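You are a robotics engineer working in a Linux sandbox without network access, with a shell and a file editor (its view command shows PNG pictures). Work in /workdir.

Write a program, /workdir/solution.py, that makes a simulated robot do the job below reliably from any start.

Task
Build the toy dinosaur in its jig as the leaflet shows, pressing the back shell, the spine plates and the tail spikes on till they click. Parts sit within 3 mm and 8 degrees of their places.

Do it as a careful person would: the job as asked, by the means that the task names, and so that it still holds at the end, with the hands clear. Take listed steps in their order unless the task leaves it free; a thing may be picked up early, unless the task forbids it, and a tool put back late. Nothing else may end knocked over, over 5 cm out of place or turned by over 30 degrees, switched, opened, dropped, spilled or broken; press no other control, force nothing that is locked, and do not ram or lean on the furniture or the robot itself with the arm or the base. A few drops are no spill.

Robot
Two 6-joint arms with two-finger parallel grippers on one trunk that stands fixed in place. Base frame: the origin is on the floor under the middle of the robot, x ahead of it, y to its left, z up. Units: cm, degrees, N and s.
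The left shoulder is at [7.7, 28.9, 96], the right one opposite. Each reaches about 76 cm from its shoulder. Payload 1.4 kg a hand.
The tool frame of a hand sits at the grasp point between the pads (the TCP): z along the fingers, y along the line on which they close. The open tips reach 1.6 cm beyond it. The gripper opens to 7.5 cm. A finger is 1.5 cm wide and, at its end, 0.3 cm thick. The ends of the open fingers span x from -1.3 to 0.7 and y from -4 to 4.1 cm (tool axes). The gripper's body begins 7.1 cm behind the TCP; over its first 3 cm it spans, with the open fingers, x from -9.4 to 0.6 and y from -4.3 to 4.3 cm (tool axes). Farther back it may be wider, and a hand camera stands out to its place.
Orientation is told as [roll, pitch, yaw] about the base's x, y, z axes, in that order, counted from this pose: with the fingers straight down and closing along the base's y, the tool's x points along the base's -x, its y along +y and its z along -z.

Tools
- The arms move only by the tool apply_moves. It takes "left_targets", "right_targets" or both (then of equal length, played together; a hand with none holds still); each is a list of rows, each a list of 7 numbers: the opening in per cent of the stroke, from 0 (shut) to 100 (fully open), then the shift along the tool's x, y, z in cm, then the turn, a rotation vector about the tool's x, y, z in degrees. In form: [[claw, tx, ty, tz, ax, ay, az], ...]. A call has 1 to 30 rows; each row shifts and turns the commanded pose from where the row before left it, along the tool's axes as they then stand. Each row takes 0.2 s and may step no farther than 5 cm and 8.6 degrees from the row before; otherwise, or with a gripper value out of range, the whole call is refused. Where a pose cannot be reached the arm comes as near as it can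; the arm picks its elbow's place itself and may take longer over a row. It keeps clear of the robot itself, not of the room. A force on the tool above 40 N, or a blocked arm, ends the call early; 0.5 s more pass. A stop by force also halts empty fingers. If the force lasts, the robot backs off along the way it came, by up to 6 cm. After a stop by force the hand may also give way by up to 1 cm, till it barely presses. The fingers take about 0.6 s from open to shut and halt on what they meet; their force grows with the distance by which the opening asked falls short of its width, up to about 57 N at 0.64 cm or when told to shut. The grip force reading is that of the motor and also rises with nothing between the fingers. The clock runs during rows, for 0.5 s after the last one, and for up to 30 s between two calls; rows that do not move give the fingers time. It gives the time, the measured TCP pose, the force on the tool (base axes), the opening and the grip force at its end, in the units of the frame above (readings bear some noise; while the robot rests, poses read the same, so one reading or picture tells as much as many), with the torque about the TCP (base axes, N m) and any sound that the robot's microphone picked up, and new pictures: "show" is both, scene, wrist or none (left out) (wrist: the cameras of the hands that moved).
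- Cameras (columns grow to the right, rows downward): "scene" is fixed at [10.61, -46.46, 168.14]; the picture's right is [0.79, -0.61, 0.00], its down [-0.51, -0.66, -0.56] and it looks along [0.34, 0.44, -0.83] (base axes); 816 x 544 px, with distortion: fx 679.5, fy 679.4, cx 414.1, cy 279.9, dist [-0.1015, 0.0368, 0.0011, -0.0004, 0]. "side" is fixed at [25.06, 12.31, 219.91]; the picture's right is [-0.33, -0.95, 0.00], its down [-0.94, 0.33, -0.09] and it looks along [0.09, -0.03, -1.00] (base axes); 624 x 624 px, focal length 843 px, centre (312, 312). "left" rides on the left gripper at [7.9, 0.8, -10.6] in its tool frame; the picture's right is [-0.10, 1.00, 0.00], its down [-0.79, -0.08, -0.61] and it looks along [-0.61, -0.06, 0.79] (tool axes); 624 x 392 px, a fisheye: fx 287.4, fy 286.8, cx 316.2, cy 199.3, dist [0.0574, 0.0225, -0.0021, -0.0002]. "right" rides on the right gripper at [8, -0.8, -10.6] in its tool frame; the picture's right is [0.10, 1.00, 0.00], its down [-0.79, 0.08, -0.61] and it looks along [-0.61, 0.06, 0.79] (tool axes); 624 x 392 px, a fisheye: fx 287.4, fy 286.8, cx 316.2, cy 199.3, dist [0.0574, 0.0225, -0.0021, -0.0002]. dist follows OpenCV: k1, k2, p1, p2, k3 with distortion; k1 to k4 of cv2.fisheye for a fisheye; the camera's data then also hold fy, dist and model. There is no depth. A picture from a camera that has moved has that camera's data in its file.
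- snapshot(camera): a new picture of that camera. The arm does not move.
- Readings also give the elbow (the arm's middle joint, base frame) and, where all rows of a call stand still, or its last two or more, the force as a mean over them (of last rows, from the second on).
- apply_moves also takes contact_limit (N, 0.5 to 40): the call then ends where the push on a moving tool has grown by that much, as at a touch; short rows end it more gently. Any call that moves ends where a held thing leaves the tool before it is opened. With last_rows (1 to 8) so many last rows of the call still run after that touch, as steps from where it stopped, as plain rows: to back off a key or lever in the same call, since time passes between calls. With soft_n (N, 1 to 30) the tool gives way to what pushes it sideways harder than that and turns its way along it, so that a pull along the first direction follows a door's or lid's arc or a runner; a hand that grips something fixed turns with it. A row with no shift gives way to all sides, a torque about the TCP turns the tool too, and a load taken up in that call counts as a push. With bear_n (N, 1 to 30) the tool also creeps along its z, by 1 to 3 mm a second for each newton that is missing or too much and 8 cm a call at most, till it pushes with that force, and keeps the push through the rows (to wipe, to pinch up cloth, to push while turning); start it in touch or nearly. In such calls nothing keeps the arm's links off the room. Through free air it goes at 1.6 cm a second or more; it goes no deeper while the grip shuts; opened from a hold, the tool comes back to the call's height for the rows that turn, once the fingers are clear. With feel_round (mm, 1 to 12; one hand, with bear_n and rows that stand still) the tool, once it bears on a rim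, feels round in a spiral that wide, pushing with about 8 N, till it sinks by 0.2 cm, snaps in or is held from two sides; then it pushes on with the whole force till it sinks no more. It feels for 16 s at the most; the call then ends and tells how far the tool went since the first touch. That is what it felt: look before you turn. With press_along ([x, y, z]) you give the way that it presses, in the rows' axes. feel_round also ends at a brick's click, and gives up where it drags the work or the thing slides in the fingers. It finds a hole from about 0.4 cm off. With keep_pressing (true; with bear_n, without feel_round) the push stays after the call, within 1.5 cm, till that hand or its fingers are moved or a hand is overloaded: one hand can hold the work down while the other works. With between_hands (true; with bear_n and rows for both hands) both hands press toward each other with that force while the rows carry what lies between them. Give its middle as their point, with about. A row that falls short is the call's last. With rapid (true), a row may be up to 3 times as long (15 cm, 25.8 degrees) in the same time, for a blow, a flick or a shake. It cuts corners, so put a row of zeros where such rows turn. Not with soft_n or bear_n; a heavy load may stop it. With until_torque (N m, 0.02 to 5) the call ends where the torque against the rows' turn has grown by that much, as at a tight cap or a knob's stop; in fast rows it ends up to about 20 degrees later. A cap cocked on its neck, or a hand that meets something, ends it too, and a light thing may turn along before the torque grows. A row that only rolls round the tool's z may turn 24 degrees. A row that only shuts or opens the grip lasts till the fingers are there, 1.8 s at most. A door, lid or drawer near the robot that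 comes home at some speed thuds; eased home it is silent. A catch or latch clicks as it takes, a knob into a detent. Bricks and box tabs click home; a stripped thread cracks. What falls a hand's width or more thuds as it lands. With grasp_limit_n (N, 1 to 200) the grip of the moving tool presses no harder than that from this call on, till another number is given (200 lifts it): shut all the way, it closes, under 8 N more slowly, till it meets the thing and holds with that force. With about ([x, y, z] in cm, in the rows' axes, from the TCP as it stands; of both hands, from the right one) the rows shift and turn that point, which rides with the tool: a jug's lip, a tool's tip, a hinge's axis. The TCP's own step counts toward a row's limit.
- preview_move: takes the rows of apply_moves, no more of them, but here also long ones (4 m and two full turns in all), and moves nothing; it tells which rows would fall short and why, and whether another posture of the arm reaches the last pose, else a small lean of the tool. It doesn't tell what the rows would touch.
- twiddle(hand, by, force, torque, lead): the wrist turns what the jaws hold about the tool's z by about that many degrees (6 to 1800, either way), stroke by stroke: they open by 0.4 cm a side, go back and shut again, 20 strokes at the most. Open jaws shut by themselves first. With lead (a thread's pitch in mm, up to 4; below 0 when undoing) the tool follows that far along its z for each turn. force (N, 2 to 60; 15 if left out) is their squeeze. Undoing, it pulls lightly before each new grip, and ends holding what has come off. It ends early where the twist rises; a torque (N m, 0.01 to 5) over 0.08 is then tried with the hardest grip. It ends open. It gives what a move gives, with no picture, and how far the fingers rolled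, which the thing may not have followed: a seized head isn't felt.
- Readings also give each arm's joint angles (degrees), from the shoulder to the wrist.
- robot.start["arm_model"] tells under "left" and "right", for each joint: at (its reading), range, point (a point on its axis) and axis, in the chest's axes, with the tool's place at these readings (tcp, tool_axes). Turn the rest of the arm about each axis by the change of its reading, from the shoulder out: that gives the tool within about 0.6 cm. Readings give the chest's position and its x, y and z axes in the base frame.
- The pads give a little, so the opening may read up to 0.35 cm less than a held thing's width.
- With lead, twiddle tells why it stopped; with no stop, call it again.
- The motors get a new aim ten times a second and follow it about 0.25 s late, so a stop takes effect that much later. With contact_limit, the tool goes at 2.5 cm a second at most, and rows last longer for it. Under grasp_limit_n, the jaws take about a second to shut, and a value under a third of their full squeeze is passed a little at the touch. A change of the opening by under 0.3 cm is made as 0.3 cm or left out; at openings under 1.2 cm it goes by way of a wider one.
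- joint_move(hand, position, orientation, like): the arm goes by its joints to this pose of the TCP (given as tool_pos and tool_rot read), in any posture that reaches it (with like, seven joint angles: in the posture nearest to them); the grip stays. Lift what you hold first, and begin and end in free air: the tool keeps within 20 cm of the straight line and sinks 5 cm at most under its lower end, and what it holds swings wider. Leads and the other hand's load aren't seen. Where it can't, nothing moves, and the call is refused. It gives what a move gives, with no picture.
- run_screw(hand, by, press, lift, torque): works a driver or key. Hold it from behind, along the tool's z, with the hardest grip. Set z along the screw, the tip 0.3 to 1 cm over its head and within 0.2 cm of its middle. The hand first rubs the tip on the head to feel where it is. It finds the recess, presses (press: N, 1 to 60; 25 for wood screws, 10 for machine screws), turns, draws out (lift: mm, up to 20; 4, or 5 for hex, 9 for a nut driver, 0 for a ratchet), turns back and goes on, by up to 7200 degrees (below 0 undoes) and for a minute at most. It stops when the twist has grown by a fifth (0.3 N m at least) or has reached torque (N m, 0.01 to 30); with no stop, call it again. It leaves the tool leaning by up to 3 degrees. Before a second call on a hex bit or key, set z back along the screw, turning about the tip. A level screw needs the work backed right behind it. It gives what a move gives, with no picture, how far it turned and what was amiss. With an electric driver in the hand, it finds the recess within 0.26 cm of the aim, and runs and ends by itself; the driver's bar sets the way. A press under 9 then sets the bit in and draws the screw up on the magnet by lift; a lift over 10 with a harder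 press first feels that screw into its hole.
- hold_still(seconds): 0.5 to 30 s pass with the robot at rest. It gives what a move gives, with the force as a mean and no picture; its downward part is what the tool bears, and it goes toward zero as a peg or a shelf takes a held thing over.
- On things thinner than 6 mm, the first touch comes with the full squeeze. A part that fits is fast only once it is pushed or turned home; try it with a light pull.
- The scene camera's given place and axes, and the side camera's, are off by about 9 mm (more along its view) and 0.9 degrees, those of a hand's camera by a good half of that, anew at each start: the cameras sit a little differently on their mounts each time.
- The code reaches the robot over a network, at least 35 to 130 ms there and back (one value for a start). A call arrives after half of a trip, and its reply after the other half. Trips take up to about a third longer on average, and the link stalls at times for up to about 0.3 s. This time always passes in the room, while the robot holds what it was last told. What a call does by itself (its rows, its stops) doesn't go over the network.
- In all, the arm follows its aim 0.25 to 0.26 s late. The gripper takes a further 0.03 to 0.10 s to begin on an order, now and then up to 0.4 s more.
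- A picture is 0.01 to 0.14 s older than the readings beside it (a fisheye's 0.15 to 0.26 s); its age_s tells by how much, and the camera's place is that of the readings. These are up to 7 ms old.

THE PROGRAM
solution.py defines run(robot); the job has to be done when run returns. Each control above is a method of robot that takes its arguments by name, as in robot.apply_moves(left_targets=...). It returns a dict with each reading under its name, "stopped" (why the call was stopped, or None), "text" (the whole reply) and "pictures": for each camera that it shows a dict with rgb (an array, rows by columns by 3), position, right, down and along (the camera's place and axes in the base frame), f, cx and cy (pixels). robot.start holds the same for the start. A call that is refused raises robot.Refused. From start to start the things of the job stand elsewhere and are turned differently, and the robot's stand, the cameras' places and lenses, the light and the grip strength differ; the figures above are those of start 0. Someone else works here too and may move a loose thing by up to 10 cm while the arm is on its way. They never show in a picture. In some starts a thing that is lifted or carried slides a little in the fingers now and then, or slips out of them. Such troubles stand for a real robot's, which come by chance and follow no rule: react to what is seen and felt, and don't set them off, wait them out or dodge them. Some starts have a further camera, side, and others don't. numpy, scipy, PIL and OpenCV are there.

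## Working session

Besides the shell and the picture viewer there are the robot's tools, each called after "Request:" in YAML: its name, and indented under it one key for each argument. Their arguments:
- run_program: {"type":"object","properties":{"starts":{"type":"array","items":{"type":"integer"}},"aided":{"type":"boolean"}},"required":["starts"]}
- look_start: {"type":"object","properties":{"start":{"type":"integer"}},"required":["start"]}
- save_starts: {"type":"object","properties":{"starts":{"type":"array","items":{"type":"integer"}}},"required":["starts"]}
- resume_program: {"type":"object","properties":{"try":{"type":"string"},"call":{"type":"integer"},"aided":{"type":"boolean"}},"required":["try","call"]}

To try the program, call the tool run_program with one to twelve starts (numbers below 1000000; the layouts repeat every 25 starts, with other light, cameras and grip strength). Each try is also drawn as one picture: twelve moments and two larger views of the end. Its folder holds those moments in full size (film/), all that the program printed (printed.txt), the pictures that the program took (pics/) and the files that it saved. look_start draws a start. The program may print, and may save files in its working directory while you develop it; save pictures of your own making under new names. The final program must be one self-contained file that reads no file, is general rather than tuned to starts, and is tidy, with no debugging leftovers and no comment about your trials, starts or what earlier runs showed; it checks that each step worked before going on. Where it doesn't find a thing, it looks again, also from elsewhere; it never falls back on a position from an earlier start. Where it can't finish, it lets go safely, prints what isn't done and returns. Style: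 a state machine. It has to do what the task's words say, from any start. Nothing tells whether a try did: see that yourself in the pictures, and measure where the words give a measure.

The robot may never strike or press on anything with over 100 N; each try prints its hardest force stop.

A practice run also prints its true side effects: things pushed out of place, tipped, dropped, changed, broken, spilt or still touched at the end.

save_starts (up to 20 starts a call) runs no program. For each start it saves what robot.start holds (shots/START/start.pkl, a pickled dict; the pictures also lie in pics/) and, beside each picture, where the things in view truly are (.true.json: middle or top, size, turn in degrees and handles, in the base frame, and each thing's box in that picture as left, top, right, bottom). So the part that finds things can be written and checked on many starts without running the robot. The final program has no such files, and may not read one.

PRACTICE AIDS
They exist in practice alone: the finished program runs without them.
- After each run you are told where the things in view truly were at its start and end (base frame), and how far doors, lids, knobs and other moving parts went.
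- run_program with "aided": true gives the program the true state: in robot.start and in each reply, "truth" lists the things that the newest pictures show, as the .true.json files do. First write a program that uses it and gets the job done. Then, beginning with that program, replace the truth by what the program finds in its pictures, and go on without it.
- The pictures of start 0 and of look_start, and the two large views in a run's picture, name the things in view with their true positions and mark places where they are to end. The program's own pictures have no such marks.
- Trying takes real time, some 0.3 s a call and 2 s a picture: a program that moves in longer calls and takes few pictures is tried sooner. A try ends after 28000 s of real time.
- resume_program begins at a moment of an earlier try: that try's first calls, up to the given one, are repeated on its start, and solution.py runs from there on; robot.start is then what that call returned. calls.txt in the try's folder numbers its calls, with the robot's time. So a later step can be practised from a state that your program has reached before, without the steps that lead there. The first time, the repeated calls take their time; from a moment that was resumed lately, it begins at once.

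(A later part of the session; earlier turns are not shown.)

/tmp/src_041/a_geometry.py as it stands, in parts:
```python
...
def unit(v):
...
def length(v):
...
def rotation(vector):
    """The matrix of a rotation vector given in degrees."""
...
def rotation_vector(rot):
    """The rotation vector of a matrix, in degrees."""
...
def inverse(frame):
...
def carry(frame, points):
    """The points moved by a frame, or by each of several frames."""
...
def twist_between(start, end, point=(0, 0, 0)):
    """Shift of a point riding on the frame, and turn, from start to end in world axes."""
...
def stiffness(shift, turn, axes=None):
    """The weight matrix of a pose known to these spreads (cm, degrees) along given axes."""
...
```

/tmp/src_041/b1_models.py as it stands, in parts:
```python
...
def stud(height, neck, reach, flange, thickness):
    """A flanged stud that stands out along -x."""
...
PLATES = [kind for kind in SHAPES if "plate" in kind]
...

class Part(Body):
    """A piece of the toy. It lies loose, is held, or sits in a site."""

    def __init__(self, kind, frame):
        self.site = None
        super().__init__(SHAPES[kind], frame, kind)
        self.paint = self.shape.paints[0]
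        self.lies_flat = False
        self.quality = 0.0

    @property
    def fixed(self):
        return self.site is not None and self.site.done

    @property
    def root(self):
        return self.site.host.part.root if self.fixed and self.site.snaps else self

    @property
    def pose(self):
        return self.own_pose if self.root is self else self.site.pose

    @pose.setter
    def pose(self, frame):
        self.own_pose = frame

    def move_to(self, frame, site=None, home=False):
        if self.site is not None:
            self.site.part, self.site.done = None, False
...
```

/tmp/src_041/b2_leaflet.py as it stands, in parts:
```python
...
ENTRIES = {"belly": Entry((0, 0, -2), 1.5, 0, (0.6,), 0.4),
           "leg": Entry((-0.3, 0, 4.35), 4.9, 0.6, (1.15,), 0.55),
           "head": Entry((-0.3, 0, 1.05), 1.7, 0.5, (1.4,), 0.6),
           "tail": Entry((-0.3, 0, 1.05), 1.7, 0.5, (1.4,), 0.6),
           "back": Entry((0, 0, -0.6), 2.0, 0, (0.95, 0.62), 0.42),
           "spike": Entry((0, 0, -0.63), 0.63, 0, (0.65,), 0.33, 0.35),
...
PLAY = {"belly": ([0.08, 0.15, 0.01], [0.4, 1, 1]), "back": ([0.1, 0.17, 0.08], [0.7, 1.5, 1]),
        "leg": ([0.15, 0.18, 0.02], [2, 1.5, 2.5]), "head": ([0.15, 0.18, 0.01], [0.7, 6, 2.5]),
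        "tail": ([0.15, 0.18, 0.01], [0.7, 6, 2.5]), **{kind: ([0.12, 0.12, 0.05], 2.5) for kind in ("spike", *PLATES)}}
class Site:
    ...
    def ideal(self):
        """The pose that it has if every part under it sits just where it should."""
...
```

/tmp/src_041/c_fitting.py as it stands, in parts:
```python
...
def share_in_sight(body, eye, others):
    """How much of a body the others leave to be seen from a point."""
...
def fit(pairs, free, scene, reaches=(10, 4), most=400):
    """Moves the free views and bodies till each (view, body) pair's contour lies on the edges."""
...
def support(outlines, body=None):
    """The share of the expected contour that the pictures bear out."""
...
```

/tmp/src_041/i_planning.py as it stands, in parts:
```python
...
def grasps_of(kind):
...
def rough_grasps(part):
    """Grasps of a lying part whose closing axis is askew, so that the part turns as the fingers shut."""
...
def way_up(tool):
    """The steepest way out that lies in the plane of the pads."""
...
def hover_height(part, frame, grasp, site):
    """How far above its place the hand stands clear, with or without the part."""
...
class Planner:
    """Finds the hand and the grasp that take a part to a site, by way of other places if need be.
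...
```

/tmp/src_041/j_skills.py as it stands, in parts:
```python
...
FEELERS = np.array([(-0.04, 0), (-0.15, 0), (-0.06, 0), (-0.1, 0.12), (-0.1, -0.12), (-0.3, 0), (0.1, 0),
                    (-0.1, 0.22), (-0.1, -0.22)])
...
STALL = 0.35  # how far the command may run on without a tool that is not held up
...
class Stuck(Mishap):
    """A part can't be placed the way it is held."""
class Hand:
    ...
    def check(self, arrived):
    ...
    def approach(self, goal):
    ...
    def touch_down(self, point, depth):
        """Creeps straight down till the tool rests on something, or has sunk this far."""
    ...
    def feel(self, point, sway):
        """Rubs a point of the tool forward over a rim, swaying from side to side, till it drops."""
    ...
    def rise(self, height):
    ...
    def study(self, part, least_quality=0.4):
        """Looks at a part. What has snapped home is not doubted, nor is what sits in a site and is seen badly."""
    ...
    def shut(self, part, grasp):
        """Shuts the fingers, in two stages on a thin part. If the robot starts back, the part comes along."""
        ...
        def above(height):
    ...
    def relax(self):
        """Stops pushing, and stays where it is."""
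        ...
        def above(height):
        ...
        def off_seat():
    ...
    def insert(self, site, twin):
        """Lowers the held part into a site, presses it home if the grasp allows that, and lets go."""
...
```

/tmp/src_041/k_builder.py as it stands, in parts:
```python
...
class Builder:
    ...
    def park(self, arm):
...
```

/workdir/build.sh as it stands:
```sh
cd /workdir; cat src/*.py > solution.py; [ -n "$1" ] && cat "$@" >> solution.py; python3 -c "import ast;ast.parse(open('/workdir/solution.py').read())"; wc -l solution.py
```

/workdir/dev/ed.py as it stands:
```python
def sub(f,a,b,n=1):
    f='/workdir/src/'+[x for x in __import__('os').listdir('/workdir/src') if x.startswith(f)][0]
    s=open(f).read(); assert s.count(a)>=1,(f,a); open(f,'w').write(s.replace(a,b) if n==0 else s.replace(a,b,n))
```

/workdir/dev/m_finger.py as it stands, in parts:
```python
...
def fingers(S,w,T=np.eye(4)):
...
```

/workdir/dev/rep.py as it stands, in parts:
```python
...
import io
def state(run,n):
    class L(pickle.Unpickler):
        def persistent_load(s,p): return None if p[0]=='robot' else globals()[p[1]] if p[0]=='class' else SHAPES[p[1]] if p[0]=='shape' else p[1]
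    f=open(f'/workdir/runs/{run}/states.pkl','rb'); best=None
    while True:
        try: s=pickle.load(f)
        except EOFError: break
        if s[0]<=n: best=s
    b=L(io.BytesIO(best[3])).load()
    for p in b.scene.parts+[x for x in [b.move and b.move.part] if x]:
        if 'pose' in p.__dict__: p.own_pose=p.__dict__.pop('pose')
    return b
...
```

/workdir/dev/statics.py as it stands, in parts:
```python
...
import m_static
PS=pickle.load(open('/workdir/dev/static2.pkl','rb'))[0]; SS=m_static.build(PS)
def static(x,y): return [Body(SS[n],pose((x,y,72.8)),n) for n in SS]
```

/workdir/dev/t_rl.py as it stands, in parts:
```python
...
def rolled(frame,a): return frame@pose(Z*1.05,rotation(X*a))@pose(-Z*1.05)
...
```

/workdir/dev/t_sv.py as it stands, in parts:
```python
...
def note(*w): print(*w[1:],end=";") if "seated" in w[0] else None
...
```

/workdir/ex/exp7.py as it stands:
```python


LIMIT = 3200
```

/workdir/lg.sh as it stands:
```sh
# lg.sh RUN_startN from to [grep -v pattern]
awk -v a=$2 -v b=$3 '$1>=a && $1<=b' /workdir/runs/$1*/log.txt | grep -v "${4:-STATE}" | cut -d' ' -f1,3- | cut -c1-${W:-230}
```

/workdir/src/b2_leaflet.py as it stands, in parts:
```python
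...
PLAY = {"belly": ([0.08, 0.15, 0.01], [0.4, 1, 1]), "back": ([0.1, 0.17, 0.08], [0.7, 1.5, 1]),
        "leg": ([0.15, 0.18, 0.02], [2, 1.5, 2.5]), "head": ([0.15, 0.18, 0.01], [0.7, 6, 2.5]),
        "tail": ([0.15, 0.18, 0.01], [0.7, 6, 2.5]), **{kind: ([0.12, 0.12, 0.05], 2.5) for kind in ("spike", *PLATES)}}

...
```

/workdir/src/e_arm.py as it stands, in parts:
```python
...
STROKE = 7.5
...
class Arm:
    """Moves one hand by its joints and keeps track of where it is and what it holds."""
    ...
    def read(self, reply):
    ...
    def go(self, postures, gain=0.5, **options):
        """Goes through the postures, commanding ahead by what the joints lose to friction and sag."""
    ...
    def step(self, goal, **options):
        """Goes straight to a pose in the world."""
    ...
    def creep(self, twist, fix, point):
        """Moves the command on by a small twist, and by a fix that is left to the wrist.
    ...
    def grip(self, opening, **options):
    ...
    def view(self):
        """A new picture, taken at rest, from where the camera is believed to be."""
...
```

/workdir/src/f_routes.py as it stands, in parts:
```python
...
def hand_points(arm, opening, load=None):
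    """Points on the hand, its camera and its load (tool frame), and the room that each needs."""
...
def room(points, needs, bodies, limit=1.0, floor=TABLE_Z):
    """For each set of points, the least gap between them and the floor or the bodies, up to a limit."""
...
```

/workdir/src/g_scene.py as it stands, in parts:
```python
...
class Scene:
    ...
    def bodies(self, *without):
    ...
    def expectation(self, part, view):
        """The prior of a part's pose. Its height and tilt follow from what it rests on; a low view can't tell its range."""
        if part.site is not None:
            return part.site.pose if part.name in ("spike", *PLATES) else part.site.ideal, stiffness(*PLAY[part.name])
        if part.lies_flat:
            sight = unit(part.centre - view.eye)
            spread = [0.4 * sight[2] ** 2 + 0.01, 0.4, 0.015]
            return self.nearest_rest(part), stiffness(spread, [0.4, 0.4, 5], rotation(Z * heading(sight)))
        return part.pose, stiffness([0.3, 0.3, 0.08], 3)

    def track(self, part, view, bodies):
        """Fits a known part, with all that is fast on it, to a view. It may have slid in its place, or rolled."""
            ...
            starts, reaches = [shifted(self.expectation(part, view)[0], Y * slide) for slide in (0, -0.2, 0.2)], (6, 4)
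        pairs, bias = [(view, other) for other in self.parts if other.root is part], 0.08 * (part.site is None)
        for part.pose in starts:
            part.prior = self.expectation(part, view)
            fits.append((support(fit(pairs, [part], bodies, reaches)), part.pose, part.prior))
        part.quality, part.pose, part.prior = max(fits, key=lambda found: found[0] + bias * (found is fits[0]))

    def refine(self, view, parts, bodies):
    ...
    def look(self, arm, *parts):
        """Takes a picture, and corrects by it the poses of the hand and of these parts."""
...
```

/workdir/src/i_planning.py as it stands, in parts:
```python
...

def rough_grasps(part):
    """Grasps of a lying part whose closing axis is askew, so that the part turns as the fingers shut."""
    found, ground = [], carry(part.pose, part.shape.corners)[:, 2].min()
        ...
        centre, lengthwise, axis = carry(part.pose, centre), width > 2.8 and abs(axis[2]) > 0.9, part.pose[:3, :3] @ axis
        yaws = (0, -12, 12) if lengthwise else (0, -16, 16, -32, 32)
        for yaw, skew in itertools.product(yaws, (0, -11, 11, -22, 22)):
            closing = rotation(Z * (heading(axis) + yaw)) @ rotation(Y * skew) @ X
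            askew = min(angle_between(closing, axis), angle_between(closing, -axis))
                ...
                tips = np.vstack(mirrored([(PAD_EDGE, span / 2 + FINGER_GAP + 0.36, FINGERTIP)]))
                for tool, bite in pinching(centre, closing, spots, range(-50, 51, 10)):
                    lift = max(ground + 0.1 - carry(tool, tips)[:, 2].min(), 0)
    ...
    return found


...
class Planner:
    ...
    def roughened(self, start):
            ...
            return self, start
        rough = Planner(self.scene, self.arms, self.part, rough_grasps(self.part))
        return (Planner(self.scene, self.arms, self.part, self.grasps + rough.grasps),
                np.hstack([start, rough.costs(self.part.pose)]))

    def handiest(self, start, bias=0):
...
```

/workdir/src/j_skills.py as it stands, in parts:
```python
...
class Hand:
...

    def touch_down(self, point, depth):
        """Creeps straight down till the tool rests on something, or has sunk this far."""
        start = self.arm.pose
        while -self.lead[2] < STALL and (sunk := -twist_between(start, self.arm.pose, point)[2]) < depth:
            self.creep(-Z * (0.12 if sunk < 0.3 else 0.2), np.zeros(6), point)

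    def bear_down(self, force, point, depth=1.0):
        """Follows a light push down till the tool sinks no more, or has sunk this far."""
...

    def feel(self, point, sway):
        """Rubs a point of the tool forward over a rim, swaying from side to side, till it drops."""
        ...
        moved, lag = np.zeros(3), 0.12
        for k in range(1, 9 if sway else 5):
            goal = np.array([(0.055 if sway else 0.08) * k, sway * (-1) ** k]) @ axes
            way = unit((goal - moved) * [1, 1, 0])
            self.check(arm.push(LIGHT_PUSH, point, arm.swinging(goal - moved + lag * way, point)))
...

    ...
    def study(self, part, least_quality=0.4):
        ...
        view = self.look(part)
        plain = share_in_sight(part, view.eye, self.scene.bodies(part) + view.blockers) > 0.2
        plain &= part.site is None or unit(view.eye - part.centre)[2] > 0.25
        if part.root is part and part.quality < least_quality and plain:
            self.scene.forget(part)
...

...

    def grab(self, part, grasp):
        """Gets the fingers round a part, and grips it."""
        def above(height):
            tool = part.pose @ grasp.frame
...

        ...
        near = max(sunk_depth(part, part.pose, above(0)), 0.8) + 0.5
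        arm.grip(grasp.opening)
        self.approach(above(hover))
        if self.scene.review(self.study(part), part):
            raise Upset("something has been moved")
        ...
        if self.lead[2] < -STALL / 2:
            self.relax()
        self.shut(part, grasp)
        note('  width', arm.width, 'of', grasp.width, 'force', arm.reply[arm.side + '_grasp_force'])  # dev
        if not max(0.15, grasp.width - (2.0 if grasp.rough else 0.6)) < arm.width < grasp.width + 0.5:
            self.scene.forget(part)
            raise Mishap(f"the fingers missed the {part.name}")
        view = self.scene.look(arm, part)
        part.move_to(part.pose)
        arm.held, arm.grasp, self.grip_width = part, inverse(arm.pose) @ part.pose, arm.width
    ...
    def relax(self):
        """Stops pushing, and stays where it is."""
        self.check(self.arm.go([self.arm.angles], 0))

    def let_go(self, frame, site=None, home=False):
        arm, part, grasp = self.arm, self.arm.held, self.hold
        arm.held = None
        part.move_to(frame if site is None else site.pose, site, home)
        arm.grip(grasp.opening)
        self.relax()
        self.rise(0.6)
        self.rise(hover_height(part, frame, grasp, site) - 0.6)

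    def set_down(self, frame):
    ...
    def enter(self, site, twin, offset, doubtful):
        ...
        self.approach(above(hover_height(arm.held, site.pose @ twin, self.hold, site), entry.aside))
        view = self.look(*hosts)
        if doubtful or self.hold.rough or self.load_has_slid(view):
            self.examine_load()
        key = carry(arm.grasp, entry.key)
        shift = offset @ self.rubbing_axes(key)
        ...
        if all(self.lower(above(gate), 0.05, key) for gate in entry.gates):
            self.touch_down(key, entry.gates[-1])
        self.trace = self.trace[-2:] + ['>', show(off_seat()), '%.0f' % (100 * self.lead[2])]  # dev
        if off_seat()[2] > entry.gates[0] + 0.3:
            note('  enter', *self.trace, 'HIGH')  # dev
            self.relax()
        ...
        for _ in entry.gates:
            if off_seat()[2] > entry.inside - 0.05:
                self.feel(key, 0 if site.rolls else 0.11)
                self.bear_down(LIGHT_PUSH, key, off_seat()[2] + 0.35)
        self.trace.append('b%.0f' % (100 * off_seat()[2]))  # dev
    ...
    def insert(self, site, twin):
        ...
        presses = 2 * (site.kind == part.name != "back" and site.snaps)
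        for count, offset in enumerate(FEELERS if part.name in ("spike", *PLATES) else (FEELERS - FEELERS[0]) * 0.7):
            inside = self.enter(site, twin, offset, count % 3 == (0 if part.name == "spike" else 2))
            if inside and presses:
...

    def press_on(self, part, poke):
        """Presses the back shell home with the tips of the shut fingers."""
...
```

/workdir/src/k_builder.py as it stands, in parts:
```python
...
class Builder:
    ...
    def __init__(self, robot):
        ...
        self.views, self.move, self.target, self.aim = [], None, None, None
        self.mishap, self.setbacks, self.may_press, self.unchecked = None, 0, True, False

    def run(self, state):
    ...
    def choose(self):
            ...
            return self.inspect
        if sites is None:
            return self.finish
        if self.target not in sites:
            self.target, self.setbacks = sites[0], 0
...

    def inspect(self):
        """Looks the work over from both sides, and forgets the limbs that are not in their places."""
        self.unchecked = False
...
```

```bash
cd /workdir/dev && cat > /tmp/e2.py <<'EOF'
import sys; sys.path.insert(0,'/workdir/dev')
from ed import sub
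sub('b1','''class Part(Body):
''','''def rolled(frame, angle):
    """The pose of a head or a tail after it has rolled about its stud."""
    return frame @ pose(1.05 * Z, rotation(X * angle)) @ pose(-1.05 * Z)


class Part(Body):
''')
sub('b1','''        self.quality = 0.0
''','''        self.quality = self.contour = 0.0  # how well it was last seen, and how many pixels of its outline
''')
sub('b1','''    @property
    def pose(self):
        return self.own_pose''','''    @property
    def roll(self):
        """By how much a head or a tail has rolled in its place, if that can be told from none."""
        if self.site is None or self.name not in ("head", "tail"):
            return 0
        angle = rotation_vector(self.site.ideal[:3, :3].T @ self.pose[:3, :3])[0]
        return angle * (abs(angle) > 6)

    @property
    def pose(self):
        return self.own_pose''')
sub('b2','''"head": ([0.15, 0.18, 0.01], [0.7, 6, 2.5]),
        "tail": ([0.15, 0.18, 0.01], [0.7, 6, 2.5]),''','''"head": ([0.15, 0.18, 0.02], [0.7, 4, 2.5]),
        "tail": ([0.15, 0.18, 0.02], [0.7, 4, 2.5]),''')
sub('g','''            return part.site.pose if part.name in ("spike", *PLATES) else part.site.ideal, stiffness(*PLAY[part.name])
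''','''            seat = part.site.pose if part.name in ("spike", *PLATES) else rolled(part.site.ideal, part.roll)
            return seat, stiffness(*PLAY[part.name])
''')
sub('g','''        pairs, bias = [(view, other) for other in self.parts if other.root is part], 0.08 * (part.site is None)
        for part.pose in starts:
            part.prior = self.expectation(part, view)
            fits.append((support(fit(pairs, [part], bodies, reaches)), part.pose, part.prior))
        part.quality, part.pose, part.prior = max(fits, key=lambda found: found[0] + bias * (found is fits[0]))
''','''            if part.name in ("head", "tail"):
                starts += [rolled(part.site.ideal, angle) for angle in (0, -15, 15, -32, 32) if angle != part.roll]
        pairs, favoured = [(view, other) for other in self.parts if other.root is part], 1 if part.site is None else 3
        for k, part.pose in enumerate(starts):
            if k < favoured or part.site is None or max(found[0] for found in fits) < 0.85:
                part.prior = self.expectation(part, view)
                outlines = fit(pairs, [part], bodies, reaches)
                quality, contour = support(outlines), sum(len(outline) * outline.spacing for outline in outlines)
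                bias = (0.08 if part.site is None else 0.03 + 4 / (contour + 10)) * (k < favoured)
                fits.append((quality + bias, quality, contour, part.pose, part.prior))
        _, part.quality, part.contour, part.pose, part.prior = max(fits, key=lambda found: found[0])
''')
sub('j','''        plain = share_in_sight(part, view.eye, self.scene.bodies(part) + view.blockers) > 0.2
        plain &= part.site is None or unit(view.eye - part.centre)[2] > 0.25
''','''        plain = share_in_sight(part, view.eye, self.scene.bodies(part) + view.blockers) > 0.2
        plain &= part.site is None or unit(view.eye - part.centre)[2] > 0.25 and part.contour > 40
''')
# touch down with drift guard
sub('j','''    def touch_down(self, point, depth):
        """Creeps straight down till the tool rests on something, or has sunk this far."""
        start = self.arm.pose
        while -self.lead[2] < STALL and (sunk := -twist_between(start, self.arm.pose, point)[2]) < depth:
            self.creep(-Z * (0.12 if sunk < 0.3 else 0.2), np.zeros(6), point)
''','''    def touch_down(self, point, depth, leeway=np.inf):
        """Creeps straight down till the tool rests on something, has sunk this far, or is led this far aside."""
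        start, moved = self.arm.pose, np.zeros(3)
        while -self.lead[2] < STALL and -moved[2] < depth and length(moved[:2]) < leeway:
            self.creep(-Z * (0.12 if -moved[2] < 0.3 else 0.2), np.zeros(6), point)
            moved = twist_between(start, self.arm.pose, point)[:3]
''')
sub('j','''            self.touch_down(key, entry.gates[-1])
''','''            self.touch_down(key, entry.gates[-1], 0.25 if site.rolls else np.inf)
''')
sub('j','''        if off_seat()[2] > entry.gates[0] + 0.3:
''','''        if off_seat()[2] > (entry.inside + 0.1 if site.rolls else entry.gates[0] + 0.3):
''')
sub('j','''            if off_seat()[2] > entry.inside - 0.05:
                self.feel(key, 0 if site.rolls else 0.11)
''','''            if off_seat()[2] > entry.inside - 0.05 and not site.rolls:
                self.feel(key)
''')
sub('j','''    def feel(self, point, sway):''','''    def feel(self, point):''')
sub('j','''        for k in range(1, 9 if sway else 5):
            goal = np.array([(0.055 if sway else 0.08) * k, sway * (-1) ** k]) @ axes
''','''        for k in range(1, 9):
            goal = np.array([0.055 * k, 0.11 * (-1) ** k]) @ axes
''')
sub('j','''        for count, offset in enumerate(FEELERS if part.name in ("spike", *PLATES) else (FEELERS - FEELERS[0]) * 0.7):
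''','''        rubs = part.name in ("spike", *PLATES) and not site.rolls
        for count, offset in enumerate(FEELERS if rubs else (FEELERS - FEELERS[0]) * 0.7):
''')
sub('j','''        view = self.look(*hosts)
        if doubtful or''','''        view = self.look(*hosts)
        if any(abs(host.roll) > 10 for host in hosts):
            raise Stuck(f"the {hosts[0].name} has rolled")
        if doubtful or''')
# draw out
sub('j','''        start = self.arm.pose
        self.rise(1.5)
        if site is None or site.host is None:
            return True
''','''        start, part, entry = self.arm.pose, self.arm.held, ENTRIES[self.arm.held.name]
        engaged = site is not None and length(carry(part.pose, entry.key) - carry(site.pose, entry.key)) < entry.gates[0] - 0.1
        self.rise(1.5)
        if not engaged or site.host is None:
            return True
''')
# release
sub('j','''        self.check(self.arm.go([self.arm.angles], 0))

    def let_go(self, frame, site=None, home=False):
        arm, part, grasp = self.arm, self.arm.held, self.hold
        arm.held = None
        part.move_to(frame if site is None else site.pose, site, home)
        arm.grip(grasp.opening)
        self.relax()
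        self.rise(0.6)
        self.rise(hover_height(part, frame, grasp, site) - 0.6)
''','''        self.arm.drag = np.zeros(6)
        self.check(self.arm.go([self.arm.angles], 0))

    def opening_for(self, part, grasp, tool):
        """How wide to open round a part: wider than it takes, where it sits in a site and there is room."""
        others, lifts = self.scene.bodies(part, self.scene.bench[1]), way_up(tool) * np.arange(4)[:, None, None]
        for opening in np.minimum(grasp.opening + np.array([0.8, 0.4]), STROKE) if part.site is not None else ():
            points, needs = hand_points(self.arm, opening)
            tips = points[:, 2] > -3
            if room(carry(tool, points[tips]) + lifts, needs[tips], others, 0.5).min() > 0.3:
                return opening
        return grasp.opening

    def withdraw(self, part, grasp, frame):
        """Opens the fingers round a part, and takes them up and away."""
        self.arm.grip(self.opening_for(part, grasp, self.arm.pose))
        self.relax()
        self.rise(0.6)
        self.rise(hover_height(part, frame, grasp, part.site) - 0.6)

    def let_go(self, frame, site=None, home=False):
        part, grasp, self.arm.held = self.arm.held, self.hold, None
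        part.move_to(frame if site is None else site.pose, site, home)
        self.withdraw(part, grasp, frame)
''')
sub('j','''    def grab(self, part, grasp):
        """Gets the fingers round a part, and grips it."""
''','''    def surround(self, part, grasp):
        """Gets the open fingers round a part."""
''')
sub('j','''        arm.grip(grasp.opening)
        self.approach(above(hover))
''','''        arm.grip(self.opening_for(part, grasp, above(0)))
        self.approach(above(hover))
''')
sub('j','''            self.relax()
        self.shut(part, grasp)
''','''            self.relax()

    def grab(self, part, grasp):
        """Grips a part, and notes how it sits in the fingers."""
        arm = self.arm
        self.surround(part, grasp)
        self.shut(part, grasp)
''')
sub('j','''    def press_on(self, part, poke):''','''    def straighten(self, part, grasp):
        """Rolls the head or the tail upright in its place."""
        arm = self.arm
        self.surround(part, grasp)
        note('  roll %.0f' % part.roll)  # dev
        if part.roll:
            self.check(arm.grip(0, grasp_limit_n=10))
            start, frame, roll = arm.pose, part.pose, part.roll
            for share in np.linspace(0, 1, int(abs(roll) / 6) + 2)[1:]:
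                part.pose = rolled(frame, -share * roll)
                self.check(arm.step(part.pose @ inverse(frame) @ start, gain=0))
        self.withdraw(part, grasp, part.pose)
        self.study(part)

    def press_on(self, part, poke):''')
sub('k','''        if sites is None:
            return self.finish
        if self.target''','''        if self.straightenings < 6 and any(part.roll for part in self.scene.parts):
            return self.straighten
        if sites is None:
            return self.finish
        if self.target''')
sub('k','''        self.mishap, self.setbacks, self.may_press, self.unchecked = None, 0, True, False
''','''        self.mishap, self.may_press, self.unchecked = None, True, False
        self.setbacks = self.straightenings = 0
''')
sub('k','''    def inspect(self):
''','''    def straighten(self):
        """Sets upright a head or a tail that has rolled."""
        part = max(self.scene.parts, key=lambda part: abs(part.roll))
        self.straightenings += 1
        planner = Planner(self.scene, self.arms, part, grasps_of(part.name))
        move = planner.move(sum(planner.costs(rolled(part.pose, -share * part.roll), most_skew=60) for share in (0, 1)),
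                            None, part.pose)
        note('STRAIGHTEN', part.name, '%.0f' % part.roll, move.arm.side, 'cost %.1f' % move.cost, move.grasp.frame[:3].T.round(2).tolist()[1:])  # dev
        if np.isfinite(move.cost):
            self.park(move.arm.partner)
            self.aim = move.arm, part.pose @ move.grasp.frame
            self.hands[move.arm].straighten(part, move.grasp)
        return self.choose

    def inspect(self):
''')
# finer rough grasps
sub('i','''def rough_grasps(part):
''','''def rough_grasps(part, fineness):
''')
sub('i','''        yaws = (0, -12, 12) if lengthwise else (0, -16, 16, -32, 32)
        for yaw, skew in itertools.product(yaws, (0, -11, 11, -22, 22)):
''','''        yaws = np.linspace(-12, 12, 2 * fineness + 1) if lengthwise else np.linspace(-32, 32, 4 * fineness + 1)
        for yaw, skew in itertools.product(yaws, np.linspace(-22, 22, 4 * fineness + 1)):
''')
sub('i','''range(-50, 51, 10)):''','''np.linspace(-50, 50, 10 * fineness + 1)):''')
sub('i','''        rough = Planner(self.scene, self.arms, self.part, rough_grasps(self.part))
        return (Planner(self.scene, self.arms, self.part, self.grasps + rough.grasps),
                np.hstack([start, rough.costs(self.part.pose)]))
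''','''        for fineness in (1, 2):
            rough = Planner(self.scene, self.arms, self.part, rough_grasps(self.part, fineness))
            costs = np.hstack([start, rough.costs(self.part.pose)])
            if np.isfinite(costs).any():
                break
        return Planner(self.scene, self.arms, self.part, self.grasps + rough.grasps), costs
''')
EOF
python3 /tmp/e2.py; grep -n "def make_bench" -A22 ../src/b1_models.py | tail -12; cat t_nm.py; time python3 t_nm.py 041_start70:1490 041_start70:1632 041_start60:1585 041_start60:1625
```

```text
87-    rack_rims = [(rectangle(*rack, 1.2), Z) for rack in racks]
88-    rack_rims += [(circle((-1.5, -38.76 + 4 * k, 1.2), 0.26), Z) for k in range(4)]
89-    mat = [(box(*MAT_EDGES, TABLE_Z, 0), MAT), (box(-17.04, -15.61, -45.78, -36.77, 0, 0.01), WHITE)]
90-    return [Body(Shape(jig, jig_rims), np.eye(4), "jig"), Body(Shape(mat), np.eye(4), "mat"),
91-            Body(Shape([(box(*rack, 0, 1.2), WHITE) for rack in racks], rack_rims), np.eye(4), "racks")]
92-
93-
94-def make_leaflet(leeway=(0, 0, 0)):
95-    """The leaflet on its stand, swollen by a leeway. The origin is the middle of its lower edge."""
96-    corners = np.vstack([box(0, 20, -21, 21, 0, 0.5), box(15, 15.5, -21, 21, 26.5, 26.5)])
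97-    return Shape([(np.vstack([corners + shift for shift in mirrored(leeway)]), WHITE)])
98-
from rep import *
for a in sys.argv[1:]:
    run,n=a.split(':'); b=state(run,int(n)); sc=b.scene; sc.flops=[]; t=time.time()
    held=[a for a in b.arms if a.held]
    if held: b.mishap=None; b.replan(); m=b.move
    else: m=next_move(sc,b.arms,[p for p in sc.parts if p.name==b.target.kind and not p.fixed],b.target)
    t0=m.part.pose@m.grasp.frame; t1=(m.pose if m.site is None else m.site.pose@m.pose)@m.grasp.frame
    print(a,'%.0fs'%(time.time()-t),m.arm.side,'cost %.1f'%m.cost,m.site and m.site.name,'part z',m.pose[:3,2].round(2),m.pose[:3,3].round(1),'rough',m.grasp.rough,m.grasp.frame[:3,1:].T.round(2).tolist(),'tool z,y',t0[:3,2].round(2),t0[2,1].round(2),'->',t1[:3,2].round(2),t1[2,1].round(2),flush=True)
041_start70:1490 12s right cost 17.2 None part z [ 0.5  -0.87 -0.03] [-11.  -43.2   0.6] rough False [[0.0, 1.0, 0.0], [1.0, 0.0, 0.0], [-1.28, 0.0, 0.82]] tool z,y [-0.2   0.16 -0.97] -0.0 -> [-0.02  0.03 -1.  ] 0.0Traceback (most recent call last):
  File "/workdir/dev/t_nm.py", line 6, in <module>
    else: m=next_move(sc,b.arms,[p for p in sc.parts if p.name==b.target.kind and not p.fixed],b.target)
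            ~~~~~~~~~^^^^^^^^^^^^^^^^^^^^^^^^^^^^^^^^^^^^^^^^^^^^^^^^^^^^^^^^^^^^^^^^^^^^^^^^^^^^^^^^^^^
  File "/workdir/src/i_planning.py", line 297, in next_move
    ends = planners[0].ends(target)
           ~~~~~~~~^^^
IndexError: list index out of range

real	0m12.620s
user	0m12.432s
sys	0m0.097s
```

```bash
cd /workdir/dev && grep -n "STATE\|PLAN\|MISHAP\|found" ../runs/041_start70/log.txt | awk -F: '{ $1=""; print }' | awk '$1>1440' | cut -c1-170 | head -40; grep "STATE\|PLAN\|MISHAP\|found" ../runs/041_start60/log.txt | awk '$1>1540' | cut -c1-170 | head -30
```

```text
 1458 1634s STATE choose cpu 226
 1458 1634s STATE press_home cpu 226
 1490 1668s STATE choose cpu 231
 1490 1668s PLAN tail spike right cost 15.9 from [ 11.1 -48.9  -0.2] to None [-11.  -43.2   0.6]  [[0.0, 1.0, 0.0], [1.0, 0.0, 0.0], [-1.28, 0.0, 0.82]]
 1490 1668s STATE fetch cpu 246
 1504 1702s MISHAP the fingers missed the spike
 1504 1702s STATE recover cpu 246
 1511 1708s STATE choose cpu 246
 1511 1708s STATE search cpu 246
 1514 1713s found [] missing ['spike']
 1517 1716s found [('spike', array([ 11.4, -48.4,  -0.5]), np.float64(0.81))] missing []
 1517 1716s STATE choose cpu 247
 1517 1716s PLAN tail spike right cost 19.0 from [ 11.4 -48.4  -0.5] to None [ -2.7 -43.3   0.6] rough [[0.0, 0.96, 0.28], [1.0, 0.02, -0.07], [-1.28, -0.03, 1.39]]
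 1517 1716s STATE fetch cpu 257
 1535 1745s STATE deliver cpu 257
 1555 1763s STATE choose cpu 258
 1555 1763s STATE search cpu 258
 1558 1769s found [] missing ['spike']
 1561 1772s found [('spike', array([ -2.3, -43.9,   0.6]), np.float64(0.9))] missing []
 1561 1772s STATE choose cpu 258
 1561 1772s PLAN tail spike right cost 9.8 from [ -2.3 -43.9   0.6] to tail spike [0. 0. 0.]  [[0.0, 1.0, 0.0], [0.87, 0.0, -0.5], [-1.11, 0.0, 1.56]]
 1561 1772s STATE fetch cpu 263
 1589 1806s STATE deliver cpu 263
 1632 1857s STATE choose cpu 269
 1632 1857s PLAN tail spike left cost inf from [-16.  -14.9   0.6] to None [-16.6 -15.7   0.8]  [[0.0, 1.0, 0.0], [0.0, 0.0, -1.0], [0.0, 0.0, 2.1]]
 1632 1857s MISHAP no spike is within reach
 1632 1857s STATE recover cpu 273
 1638 1867s STATE choose cpu 273
 1638 1867s STATE search cpu 273
 1642 1878s found [] missing ['spike']
 1645 1885s found [('spike', array([-16. , -14.9,   0.6]), np.float64(0.72))] missing []
 1645 1885s STATE choose cpu 276
 1645 1885s PLAN tail spike left cost inf from [-16.  -14.9   0.6] to None [-16.5 -15.6   0.8]  [[0.0, 1.0, 0.0], [0.0, 0.0, -1.0], [0.0, 0.0, 2.1]]
 1645 1885s MISHAP no spike is within reach
 1645 1885s STATE recover cpu 280
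 1650 1895s STATE choose cpu 280
 1650 1895s STATE search cpu 280
 1653 1902s found [] missing ['spike']
 1656 1910s found [('spike', array([-16. , -14.9,   0.6]), np.float64(0.8))] missing []
 1656 1910s STATE choose cpu 280
1560 1812s STATE deliver cpu 227
1577 1831s STATE choose cpu 228
1577 1831s STATE search cpu 228
1582 1845s found [] missing ['spike']
1585 1848s found [('spike', array([10.1, 20.2,  0.6]), np.float64(0.95))] missing []
1585 1848s STATE choose cpu 228
1585 1848s PLAN tail spike left cost 18.5 from [10.1 20.2  0.6] to None [-1.5 28.8  0.6]  [[0.0, -1.0, 0.0], [1.0, 0.0, 0.0], [-1.28, 0.0, 0.82]]
1585 1848s STATE fetch cpu 244
1605 1883s STATE deliver cpu 244
1625 1901s STATE choose cpu 245
1625 1901s PLAN tail spike left cost 14.4 from [-1.9 28.   0.6] to tail spike [0. 0. 0.]  [[0.0, 1.0, 0.0], [0.87, 0.0, -0.5], [-1.11, 0.0, 1.56]]
1625 1901s STATE fetch cpu 254
1654 1940s STATE deliver cpu 254
1682 1977s MISHAP the arm found no way
1682 1977s STATE recover cpu 259
1685 1979s STATE replan cpu 259
1685 1979s REPLAN cost 14.8 to tail spike [-0.  0.  0.]
1685 1979s STATE deliver cpu 263
1686 1986s MISHAP the arm found no way
1686 1986s STATE recover cpu 263
1689 1988s STATE replan cpu 263
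1689 1988s REPLAN cost 23.7 to tail spike [-0.  0.  0.]
1689 1988s STATE deliver cpu 268
1697 2008s MISHAP the arm found no way
1697 2008s STATE recover cpu 271
1700 2010s STATE replan cpu 271
1700 2010s REPLAN cost 46.3 to None [-11.3  15.5   0.6]
1700 2010s STATE deliver cpu 278
1701 2019s MISHAP the arm found no way
1701 2019s STATE recover cpu 279
```

```bash
cd /workdir/dev && time python3 t_nm.py 041_start70:1645 041_start60:1585 041_start60:1625 & cd /workdir/dev; W=170 bash ../lg.sh 041_start60 1654 1702 | head -30; wait
```

```text
1656  look#1656 0.66 [-0.7 -1.9 0.0|-0.3 -0.3 -0.2] | belly 0.56 [0.2 -1.0 0.2|-0.4 0.7 -1.0] | tail 0.66 [0.2 -0.3 -0.2|0.1 0.4 -0.1]
1658  look#1658 0.83 [1.1 -0.2 0.1|-0.0 -0.2 -0.1]
1659  look#1659 0.70 [-0.1 0.1 0.0|0.0 -0.0 0.0]
1660   EXAMINE 2 0.66 [-0.5 0.1 0.1|-0.0 0.3 -0.1] [0.66 0.64 0.66 0.66 0.65 0.61 0.3  0.27 0.4 ]
1667  look#1667 0.67 [1.4 -0.7 0.5|-0.1 0.1 -0.0] | belly 0.73 [-0.8 0.3 -0.1|0.0 1.0 1.0] | tail 0.58 [0.2 -0.2 0.1|0.2 -0.5 0.1]
1678   enter -2,1,9 -0,-4,-0 > [0.2 -2.0 0.9|-0.5 0.2 0.1] -36 b9 b9 [0.2 -2.0 0.9|-0.5 0.2 0.1] 2.9
1680  look#1680 0.67 [0.7 -0.2 0.1|-0.1 -0.0 0.1] | belly 0.76 [0.2 -0.3 -0.0|0.0 -0.2 -0.0] | tail 0.59 [0.5 -1.3 0.1|-0.0 -0.0 1.1]
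1680   seat [0.2 -0.4 1.3|-0.6 -0.3 -0.6] axes [ 1.  -0.2  0. ]
1681   ! apply_moves None None 
1681   press 0 [-0.0 -0.1 -0.0|-0.0 -0.0 0.0] [0.4, 0.3, 2.4] []
1682   ! apply_moves None None 
1682 MISHAP the arm found no way
1683   ! apply_moves None None 
1685 REPLAN cost 14.8 to tail spike [-0.  0.  0.]
1686   ! apply_moves None None 
1686 MISHAP the arm found no way
1687   ! apply_moves None None 
1689 REPLAN cost 23.7 to tail spike [-0.  0.  0.]
1691  look#1691 0.69 [0.2 -0.8 0.2|-0.1 -0.1 -0.1] | belly 0.62 [-0.1 -2.2 0.2|-0.1 -0.9 -0.9] | tail 0.68 [-0.5 -0.1 -0.2|-0.2 0.8 -0.6]
1693  look#1693 0.78 [0.6 -0.4 -0.2|-0.1 -0.1 -0.1]
1694  look#1694 0.72 [-0.1 -0.1 0.1|-0.0 -0.0 -0.0]
1695   EXAMINE 2 0.67 [-0.1 -0.0 -0.1|0.1 -0.2 -0.2] [0.67 0.68 0.67 0.67 0.67 0.3  0.33 0.35 0.33]
1697   ! apply_moves None None 
1697 MISHAP the arm found no way
1698   ! apply_moves None None 
1700 REPLAN cost 46.3 to None [-11.3  15.5   0.6]
1701   ! apply_moves None None 
1701 MISHAP the arm found no way
1702   ! apply_moves None None 
1702 REFUSED joint_move it found no way there; nothing movedTraceback (most recent call last):
  File "/workdir/dev/t_nm.py", line 6, in <module>
    else: m=next_move(sc,b.arms,[p for p in sc.parts if p.name==b.target.kind and not p.fixed],b.target)
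            ~~~~~~~~~^^^^^^^^^^^^^^^^^^^^^^^^^^^^^^^^^^^^^^^^^^^^^^^^^^^^^^^^^^^^^^^^^^^^^^^^^^^^^^^^^^^
  File "/workdir/src/i_planning.py", line 297, in next_move
    ends = planners[0].ends(target)
           ~~~~~~~~^^^
IndexError: list index out of range

real	0m0.479s
user	0m0.417s
sys	0m0.052s
```

```bash
cd /workdir/dev && python3 - <<'EOF'
s=open('rep.py').read()
s=s.replace("def state(run,n):","def state(run,n,name=None):").replace("if s[0]<=n: best=s","if s[0]<=n and name in(None,s[2]): best=s")
open('rep.py','w').write(s)
s=open('t_nm.py').read()
s=s.replace("run,n=a.split(':'); b=state(run,int(n));","run,n,*nm=a.split(':'); b=state(run,int(n),*nm);")
open('t_nm.py','w').write(s)
EOF
python3 t_nm.py 041_start70:1645:choose & python3 t_nm.py 041_start60:1585:choose 041_start60:1625:choose; wait
```

```text
041_start70:1645:choose 10s right cost 28.0 None part z [ 0.    1.   -0.03] [-10.5 -33.    0.6] rough True [[-0.2, 0.91, 0.37], [0.96, 0.25, -0.11], [-1.5, -0.32, 0.88]] tool z,y [-0.41 -0.12 -0.9 ] 0.1 -> [-0.25 -0.14 -0.96] 0.18
041_start60:1585:choose 14s left cost 22.7 None part z [-0.5   0.87 -0.03] [10.5  3.2  0.6] rough False [[0.0, -1.0, 0.0], [1.0, 0.0, 0.0], [-1.28, 0.0, 0.82]] tool z,y [-0.  0. -1.] 0.0 -> [ 0.02 -0.03 -1.  ] 0.0
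041_start60:1625:choose 18s right cost 24.2 None part z [-0.02 -1.    0.  ] [10.  -7.   0.6] rough True [[-0.0, -1.0, 0.0], [0.76, -0.0, -0.64], [-1.23, 0.0, 1.65]] tool z,y [ 0.33  0.55 -0.77] 0.0 -> [ 0.01  0.64 -0.77] 0.0
```

```bash
cd /workdir && grep "STATE" runs/041_start63/log.txt | awk '$1>500 && $1<640' ; sed -n '549,552p' runs/041_start63/calls.txt | cut -c1-100; cat > ex/exp14.py <<'EOF'


LIMIT = 200
def hack(b, n):
    b.straightenings = 0
    for p in b.scene.parts: p.contour = 0
    head = b.scene.steps[2][0].part
    b.hands[b.move.arm if b.move else b.arms[0]].study(head)
    globals()['LIMIT'] = n + 130
EOF
bash build.sh ex/zlog.py ex/exp14.py; grep "PLAN head" runs/041_start63/log.txt | cut -c1-100
```

```text
550 695s STATE choose cpu 93
550 695s STATE fetch cpu 93
571 717s STATE deliver cpu 94
609 754s STATE choose cpu 96
609 754s STATE inspect cpu 96
617 783s STATE choose cpu 98
617 783s STATE fetch cpu 114
549 693.8 s apply_moves
550 694.6 s apply_moves
551 696.7 s apply_moves
552 700.2 s apply_moves
2848 solution.py
446 592s PLAN head right cost 0.0 from [-14.  -29.1   1.3] to head [0. 0. 0.]  [[0.0, 1.0, 0.0], [0.
```

```bash
cd /workdir && sed -i 's/b.hands\[b.move.arm if b.move else b.arms\[0\]\]/b.hands[b.arms[1]]/' ex/exp14.py && bash build.sh ex/zlog.py ex/exp14.py
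```

```text
2848 solution.py
```

Request:
resume_program:
  try: "041_start63"
  call: 550
  aided: true

```text
start 63: the program ran to its end; ended at 858 s after 132 calls; force stops 0; side effects: none; picture: runs/042_start63/film.png
truly, at the start (base frame, cm): belly shell middle [25.0, -0.3, 74.1], turned 86.0 degrees; dinosaur leg middle [26.5, -12.9, 75.6], turned -86.0 degrees; dinosaur leg middle [45.1, 14.2, 75.6], turned -85.0 degrees; dinosaur leg middle [29.0, 26.9, 73.1], turned 157.0 degrees; dinosaur leg middle [66.1, 7.2, 74.8], turned 56.0 degrees; dinosaur head middle [27.0, -44.2, 74.1], turned 54.0 degrees; dinosaur tail middle [31.7, -31.0, 74.1], turned 82.0 degrees; back shell middle [51.0, 10.5, 74.9], turned -93.0 degrees; small spine plate middle [46.0, -46.0, 74.6], turned -90.0 degrees; medium spine plate middle [46.0, -56.0, 74.9], turned -90.0 degrees; large spine plate middle [51.5, -46.0, 75.2], turned -90.0 degrees; medium spine plate middle [46.0, -41.0, 74.9], turned -90.0 degrees; small spine plate middle [51.5, -41.0, 74.6], turned -90.0 degrees; medium spine plate middle [51.5, -51.0, 74.9], turned -90.0 degrees; small spine plate middle [46.0, -51.0, 74.6], turned -90.0 degrees; small spine plate middle [51.5, -56.0, 74.6], turned -90.0 degrees
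truly, at the end (base frame, cm): belly shell middle [40.9, -15.4, 77.3], turned 90.0 degrees; dinosaur leg middle [44.2, -12.1, 76.6], turned -90.0 degrees; dinosaur leg middle [37.7, -18.5, 76.7], turned 88.0 degrees; dinosaur leg middle [44.3, -18.4, 76.7], turned -87.0 degrees; dinosaur leg middle [37.6, -12.2, 76.7], turned 90.0 degrees; dinosaur head middle [40.8, -5.0, 78.4], turned -89.0 degrees; dinosaur tail middle [41.1, -28.0, 78.3], turned -89.0 degrees; back shell middle [51.0, 10.5, 74.9], turned -93.0 degrees; small spine plate middle [46.0, -46.0, 74.6], turned -90.0 degrees; medium spine plate middle [46.0, -56.0, 74.9], turned -90.0 degrees; large spine plate middle [51.5, -46.0, 75.2], turned -90.0 degrees; medium spine plate middle [46.0, -41.0, 74.9], turned -90.0 degrees; small spine plate middle [51.5, -41.0, 74.6], turned -90.0 degrees; medium spine plate middle [51.5, -51.0, 74.9], turned -90.0 degrees; small spine plate middle [46.0, -51.0, 74.6], turned -90.0 degrees; small spine plate middle [51.5, -56.0, 74.6], turned -90.0 degrees
ne 2778, in call
    if self.n > globals().get('LIMIT', 4500): raise RuntimeError('call limit')
                                              ^^^^^^^^^^^^^^^^^^^^^^^^^^^^^^^^
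RuntimeError: call limit

calls 681 pics 17 sim 858 cpu 10 wall 150
```

```bash
cd /workdir; grep -v "^ \|Trace\|^$" runs/042_start63/log.txt | cut -c1-200 | head -24; grep INSPECT runs/042_start63/log.txt | cut -c1-400
```

```text
1 695s  look#1 0.80 [0.0 0.1 -0.0|-0.0 -0.0 -0.0] | head 0.71 [-0.6 0.7 -0.4|1.0 -21.2 1.3] | belly 0.81 [0.0 0.0 0.0|-0.0 -0.1 -0.0]
550 695s STATE choose cpu 1
550 695s STATE straighten cpu 1
550 695s STRAIGHTEN head -25 right cost 1.0 [[0.0, 1.0, 0.0], [0.0, 0.0, -1.0], [2.8, 0.0, 2.28]]
553 701s  look#553 0.74 [0.5 0.1 -0.1|0.0 -0.0 -0.0] | head 0.78 [0.6 -0.4 0.2|-0.0 1.8 -0.4] | belly 0.70 [-0.1 0.0 0.0|0.2 -0.3 -0.1]
563 709s  look#563 0.72 [-0.3 0.4 -0.2|-0.0 0.0 0.2] | head 0.66 [-0.1 0.1 0.1|-0.3 -0.2 0.0] | belly 0.76 [0.3 0.3 -0.0|-0.2 0.2 0.3]
567 713s   lower -89,-0,194 -59,-3,159 -47,0,107 -17,-7,65 -2,7,33 4,10,34 0,4,-1 -20,7,44 -16,4,25 -6,9,9 -9,6,1 -5,-1,-6
567 713s   at grasp [-0.5 -0.1 -0.6|0.2 0.4 -0.0]
567 713s   roll -23
579 725s  look#579 0.80 [-0.0 -0.2 -0.1|-0.0 0.1 0.0] | head 0.78 [0.7 -2.0 -0.1|-0.8 0.4 0.0] | belly 0.84 [-0.3 -1.9 0.1|0.0 0.3 -0.9]
579 725s STATE choose cpu 3
579 725s PLAN tail right cost 0.0 from [ -9.3 -15.8   1.3] to tail [ 0. -0.  0.]  [[0.0, 1.0, 0.0], [0.0, 0.0, -1.0], [2.9, 0.0, 2.08]]
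579 725s STATE fetch cpu 4
582 732s  look#582 0.73 [-0.5 -0.8 0.4|-0.2 -0.1 0.0] | tail 0.77 [-0.0 -0.2 0.4|-0.4 0.1 -0.0]
591 740s  look#591 0.69 [-0.2 0.0 0.3|-0.1 -0.0 0.1] | tail 0.73 [-0.1 -0.2 -0.0|-0.0 0.2 0.1]
595 743s   lower -4,-6,208 -19,-8,162 1,-5,112 -3,-6,69 -3,3,33 -2,2,9 -4,2,4 -28,-1,-21 -30,1,33 5,0,25 -3,-0,11 -3,-0,10 -15,-0,-4
595 743s   at grasp [-1.5 -0.0 -0.4|0.2 -0.1 0.0]
596 744s   width 2.02 of 2.1 force 55.4
597 745s  look#597 0.69 [-0.0 -0.2 -0.1|-0.0 -0.0 -0.1] | tail 0.71 [0.0 0.1 0.0|-0.2 -0.1 -0.7]
597 745s   grasp [-0.4 -0.6 -0.5|-0.2 0.3 0.7] glimpse [0.0 -0.0 -0.0|-0.0 0.1 0.0]
601 748s   ! apply_moves stopped in row 1 (right hand): the held thing left the tool; the commanded pose is now the measured one None 
601 748s MISHAP the tail slipped out
601 748s STATE recover cpu 5
607 754s STATE choose cpu 5
```

```bash
cd /workdir && python3 - <<'EOF'
import sys; sys.path.insert(0,'/workdir/dev')
from ed import sub
sub('k','''            except (Mishap, self.robot.Refused) as mishap:
                note('MISHAP', mishap)  # dev
''','''            except (Mishap, self.robot.Refused, ValueError) as mishap:
                note('MISHAP', mishap, traceback.format_exc() if isinstance(mishap, ValueError) else '')  # dev
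''')
EOF
python3 -c "import numpy as np; print(np.linalg.LinAlgError.__mro__)"
bash build.sh ex/zlog.py ex/exp7.py; rm -rf /tmp/src_043; cp -r src /tmp/src_043; df -h /workdir | tail -1; du -sh runs
```

```text
(<class 'numpy.linalg.LinAlgError'>, <class 'ValueError'>, <class 'Exception'>, <class 'BaseException'>, <class 'object'>)
2842 solution.py
/dev/vda        252G   15G   67G  18% /
12G	runs
```

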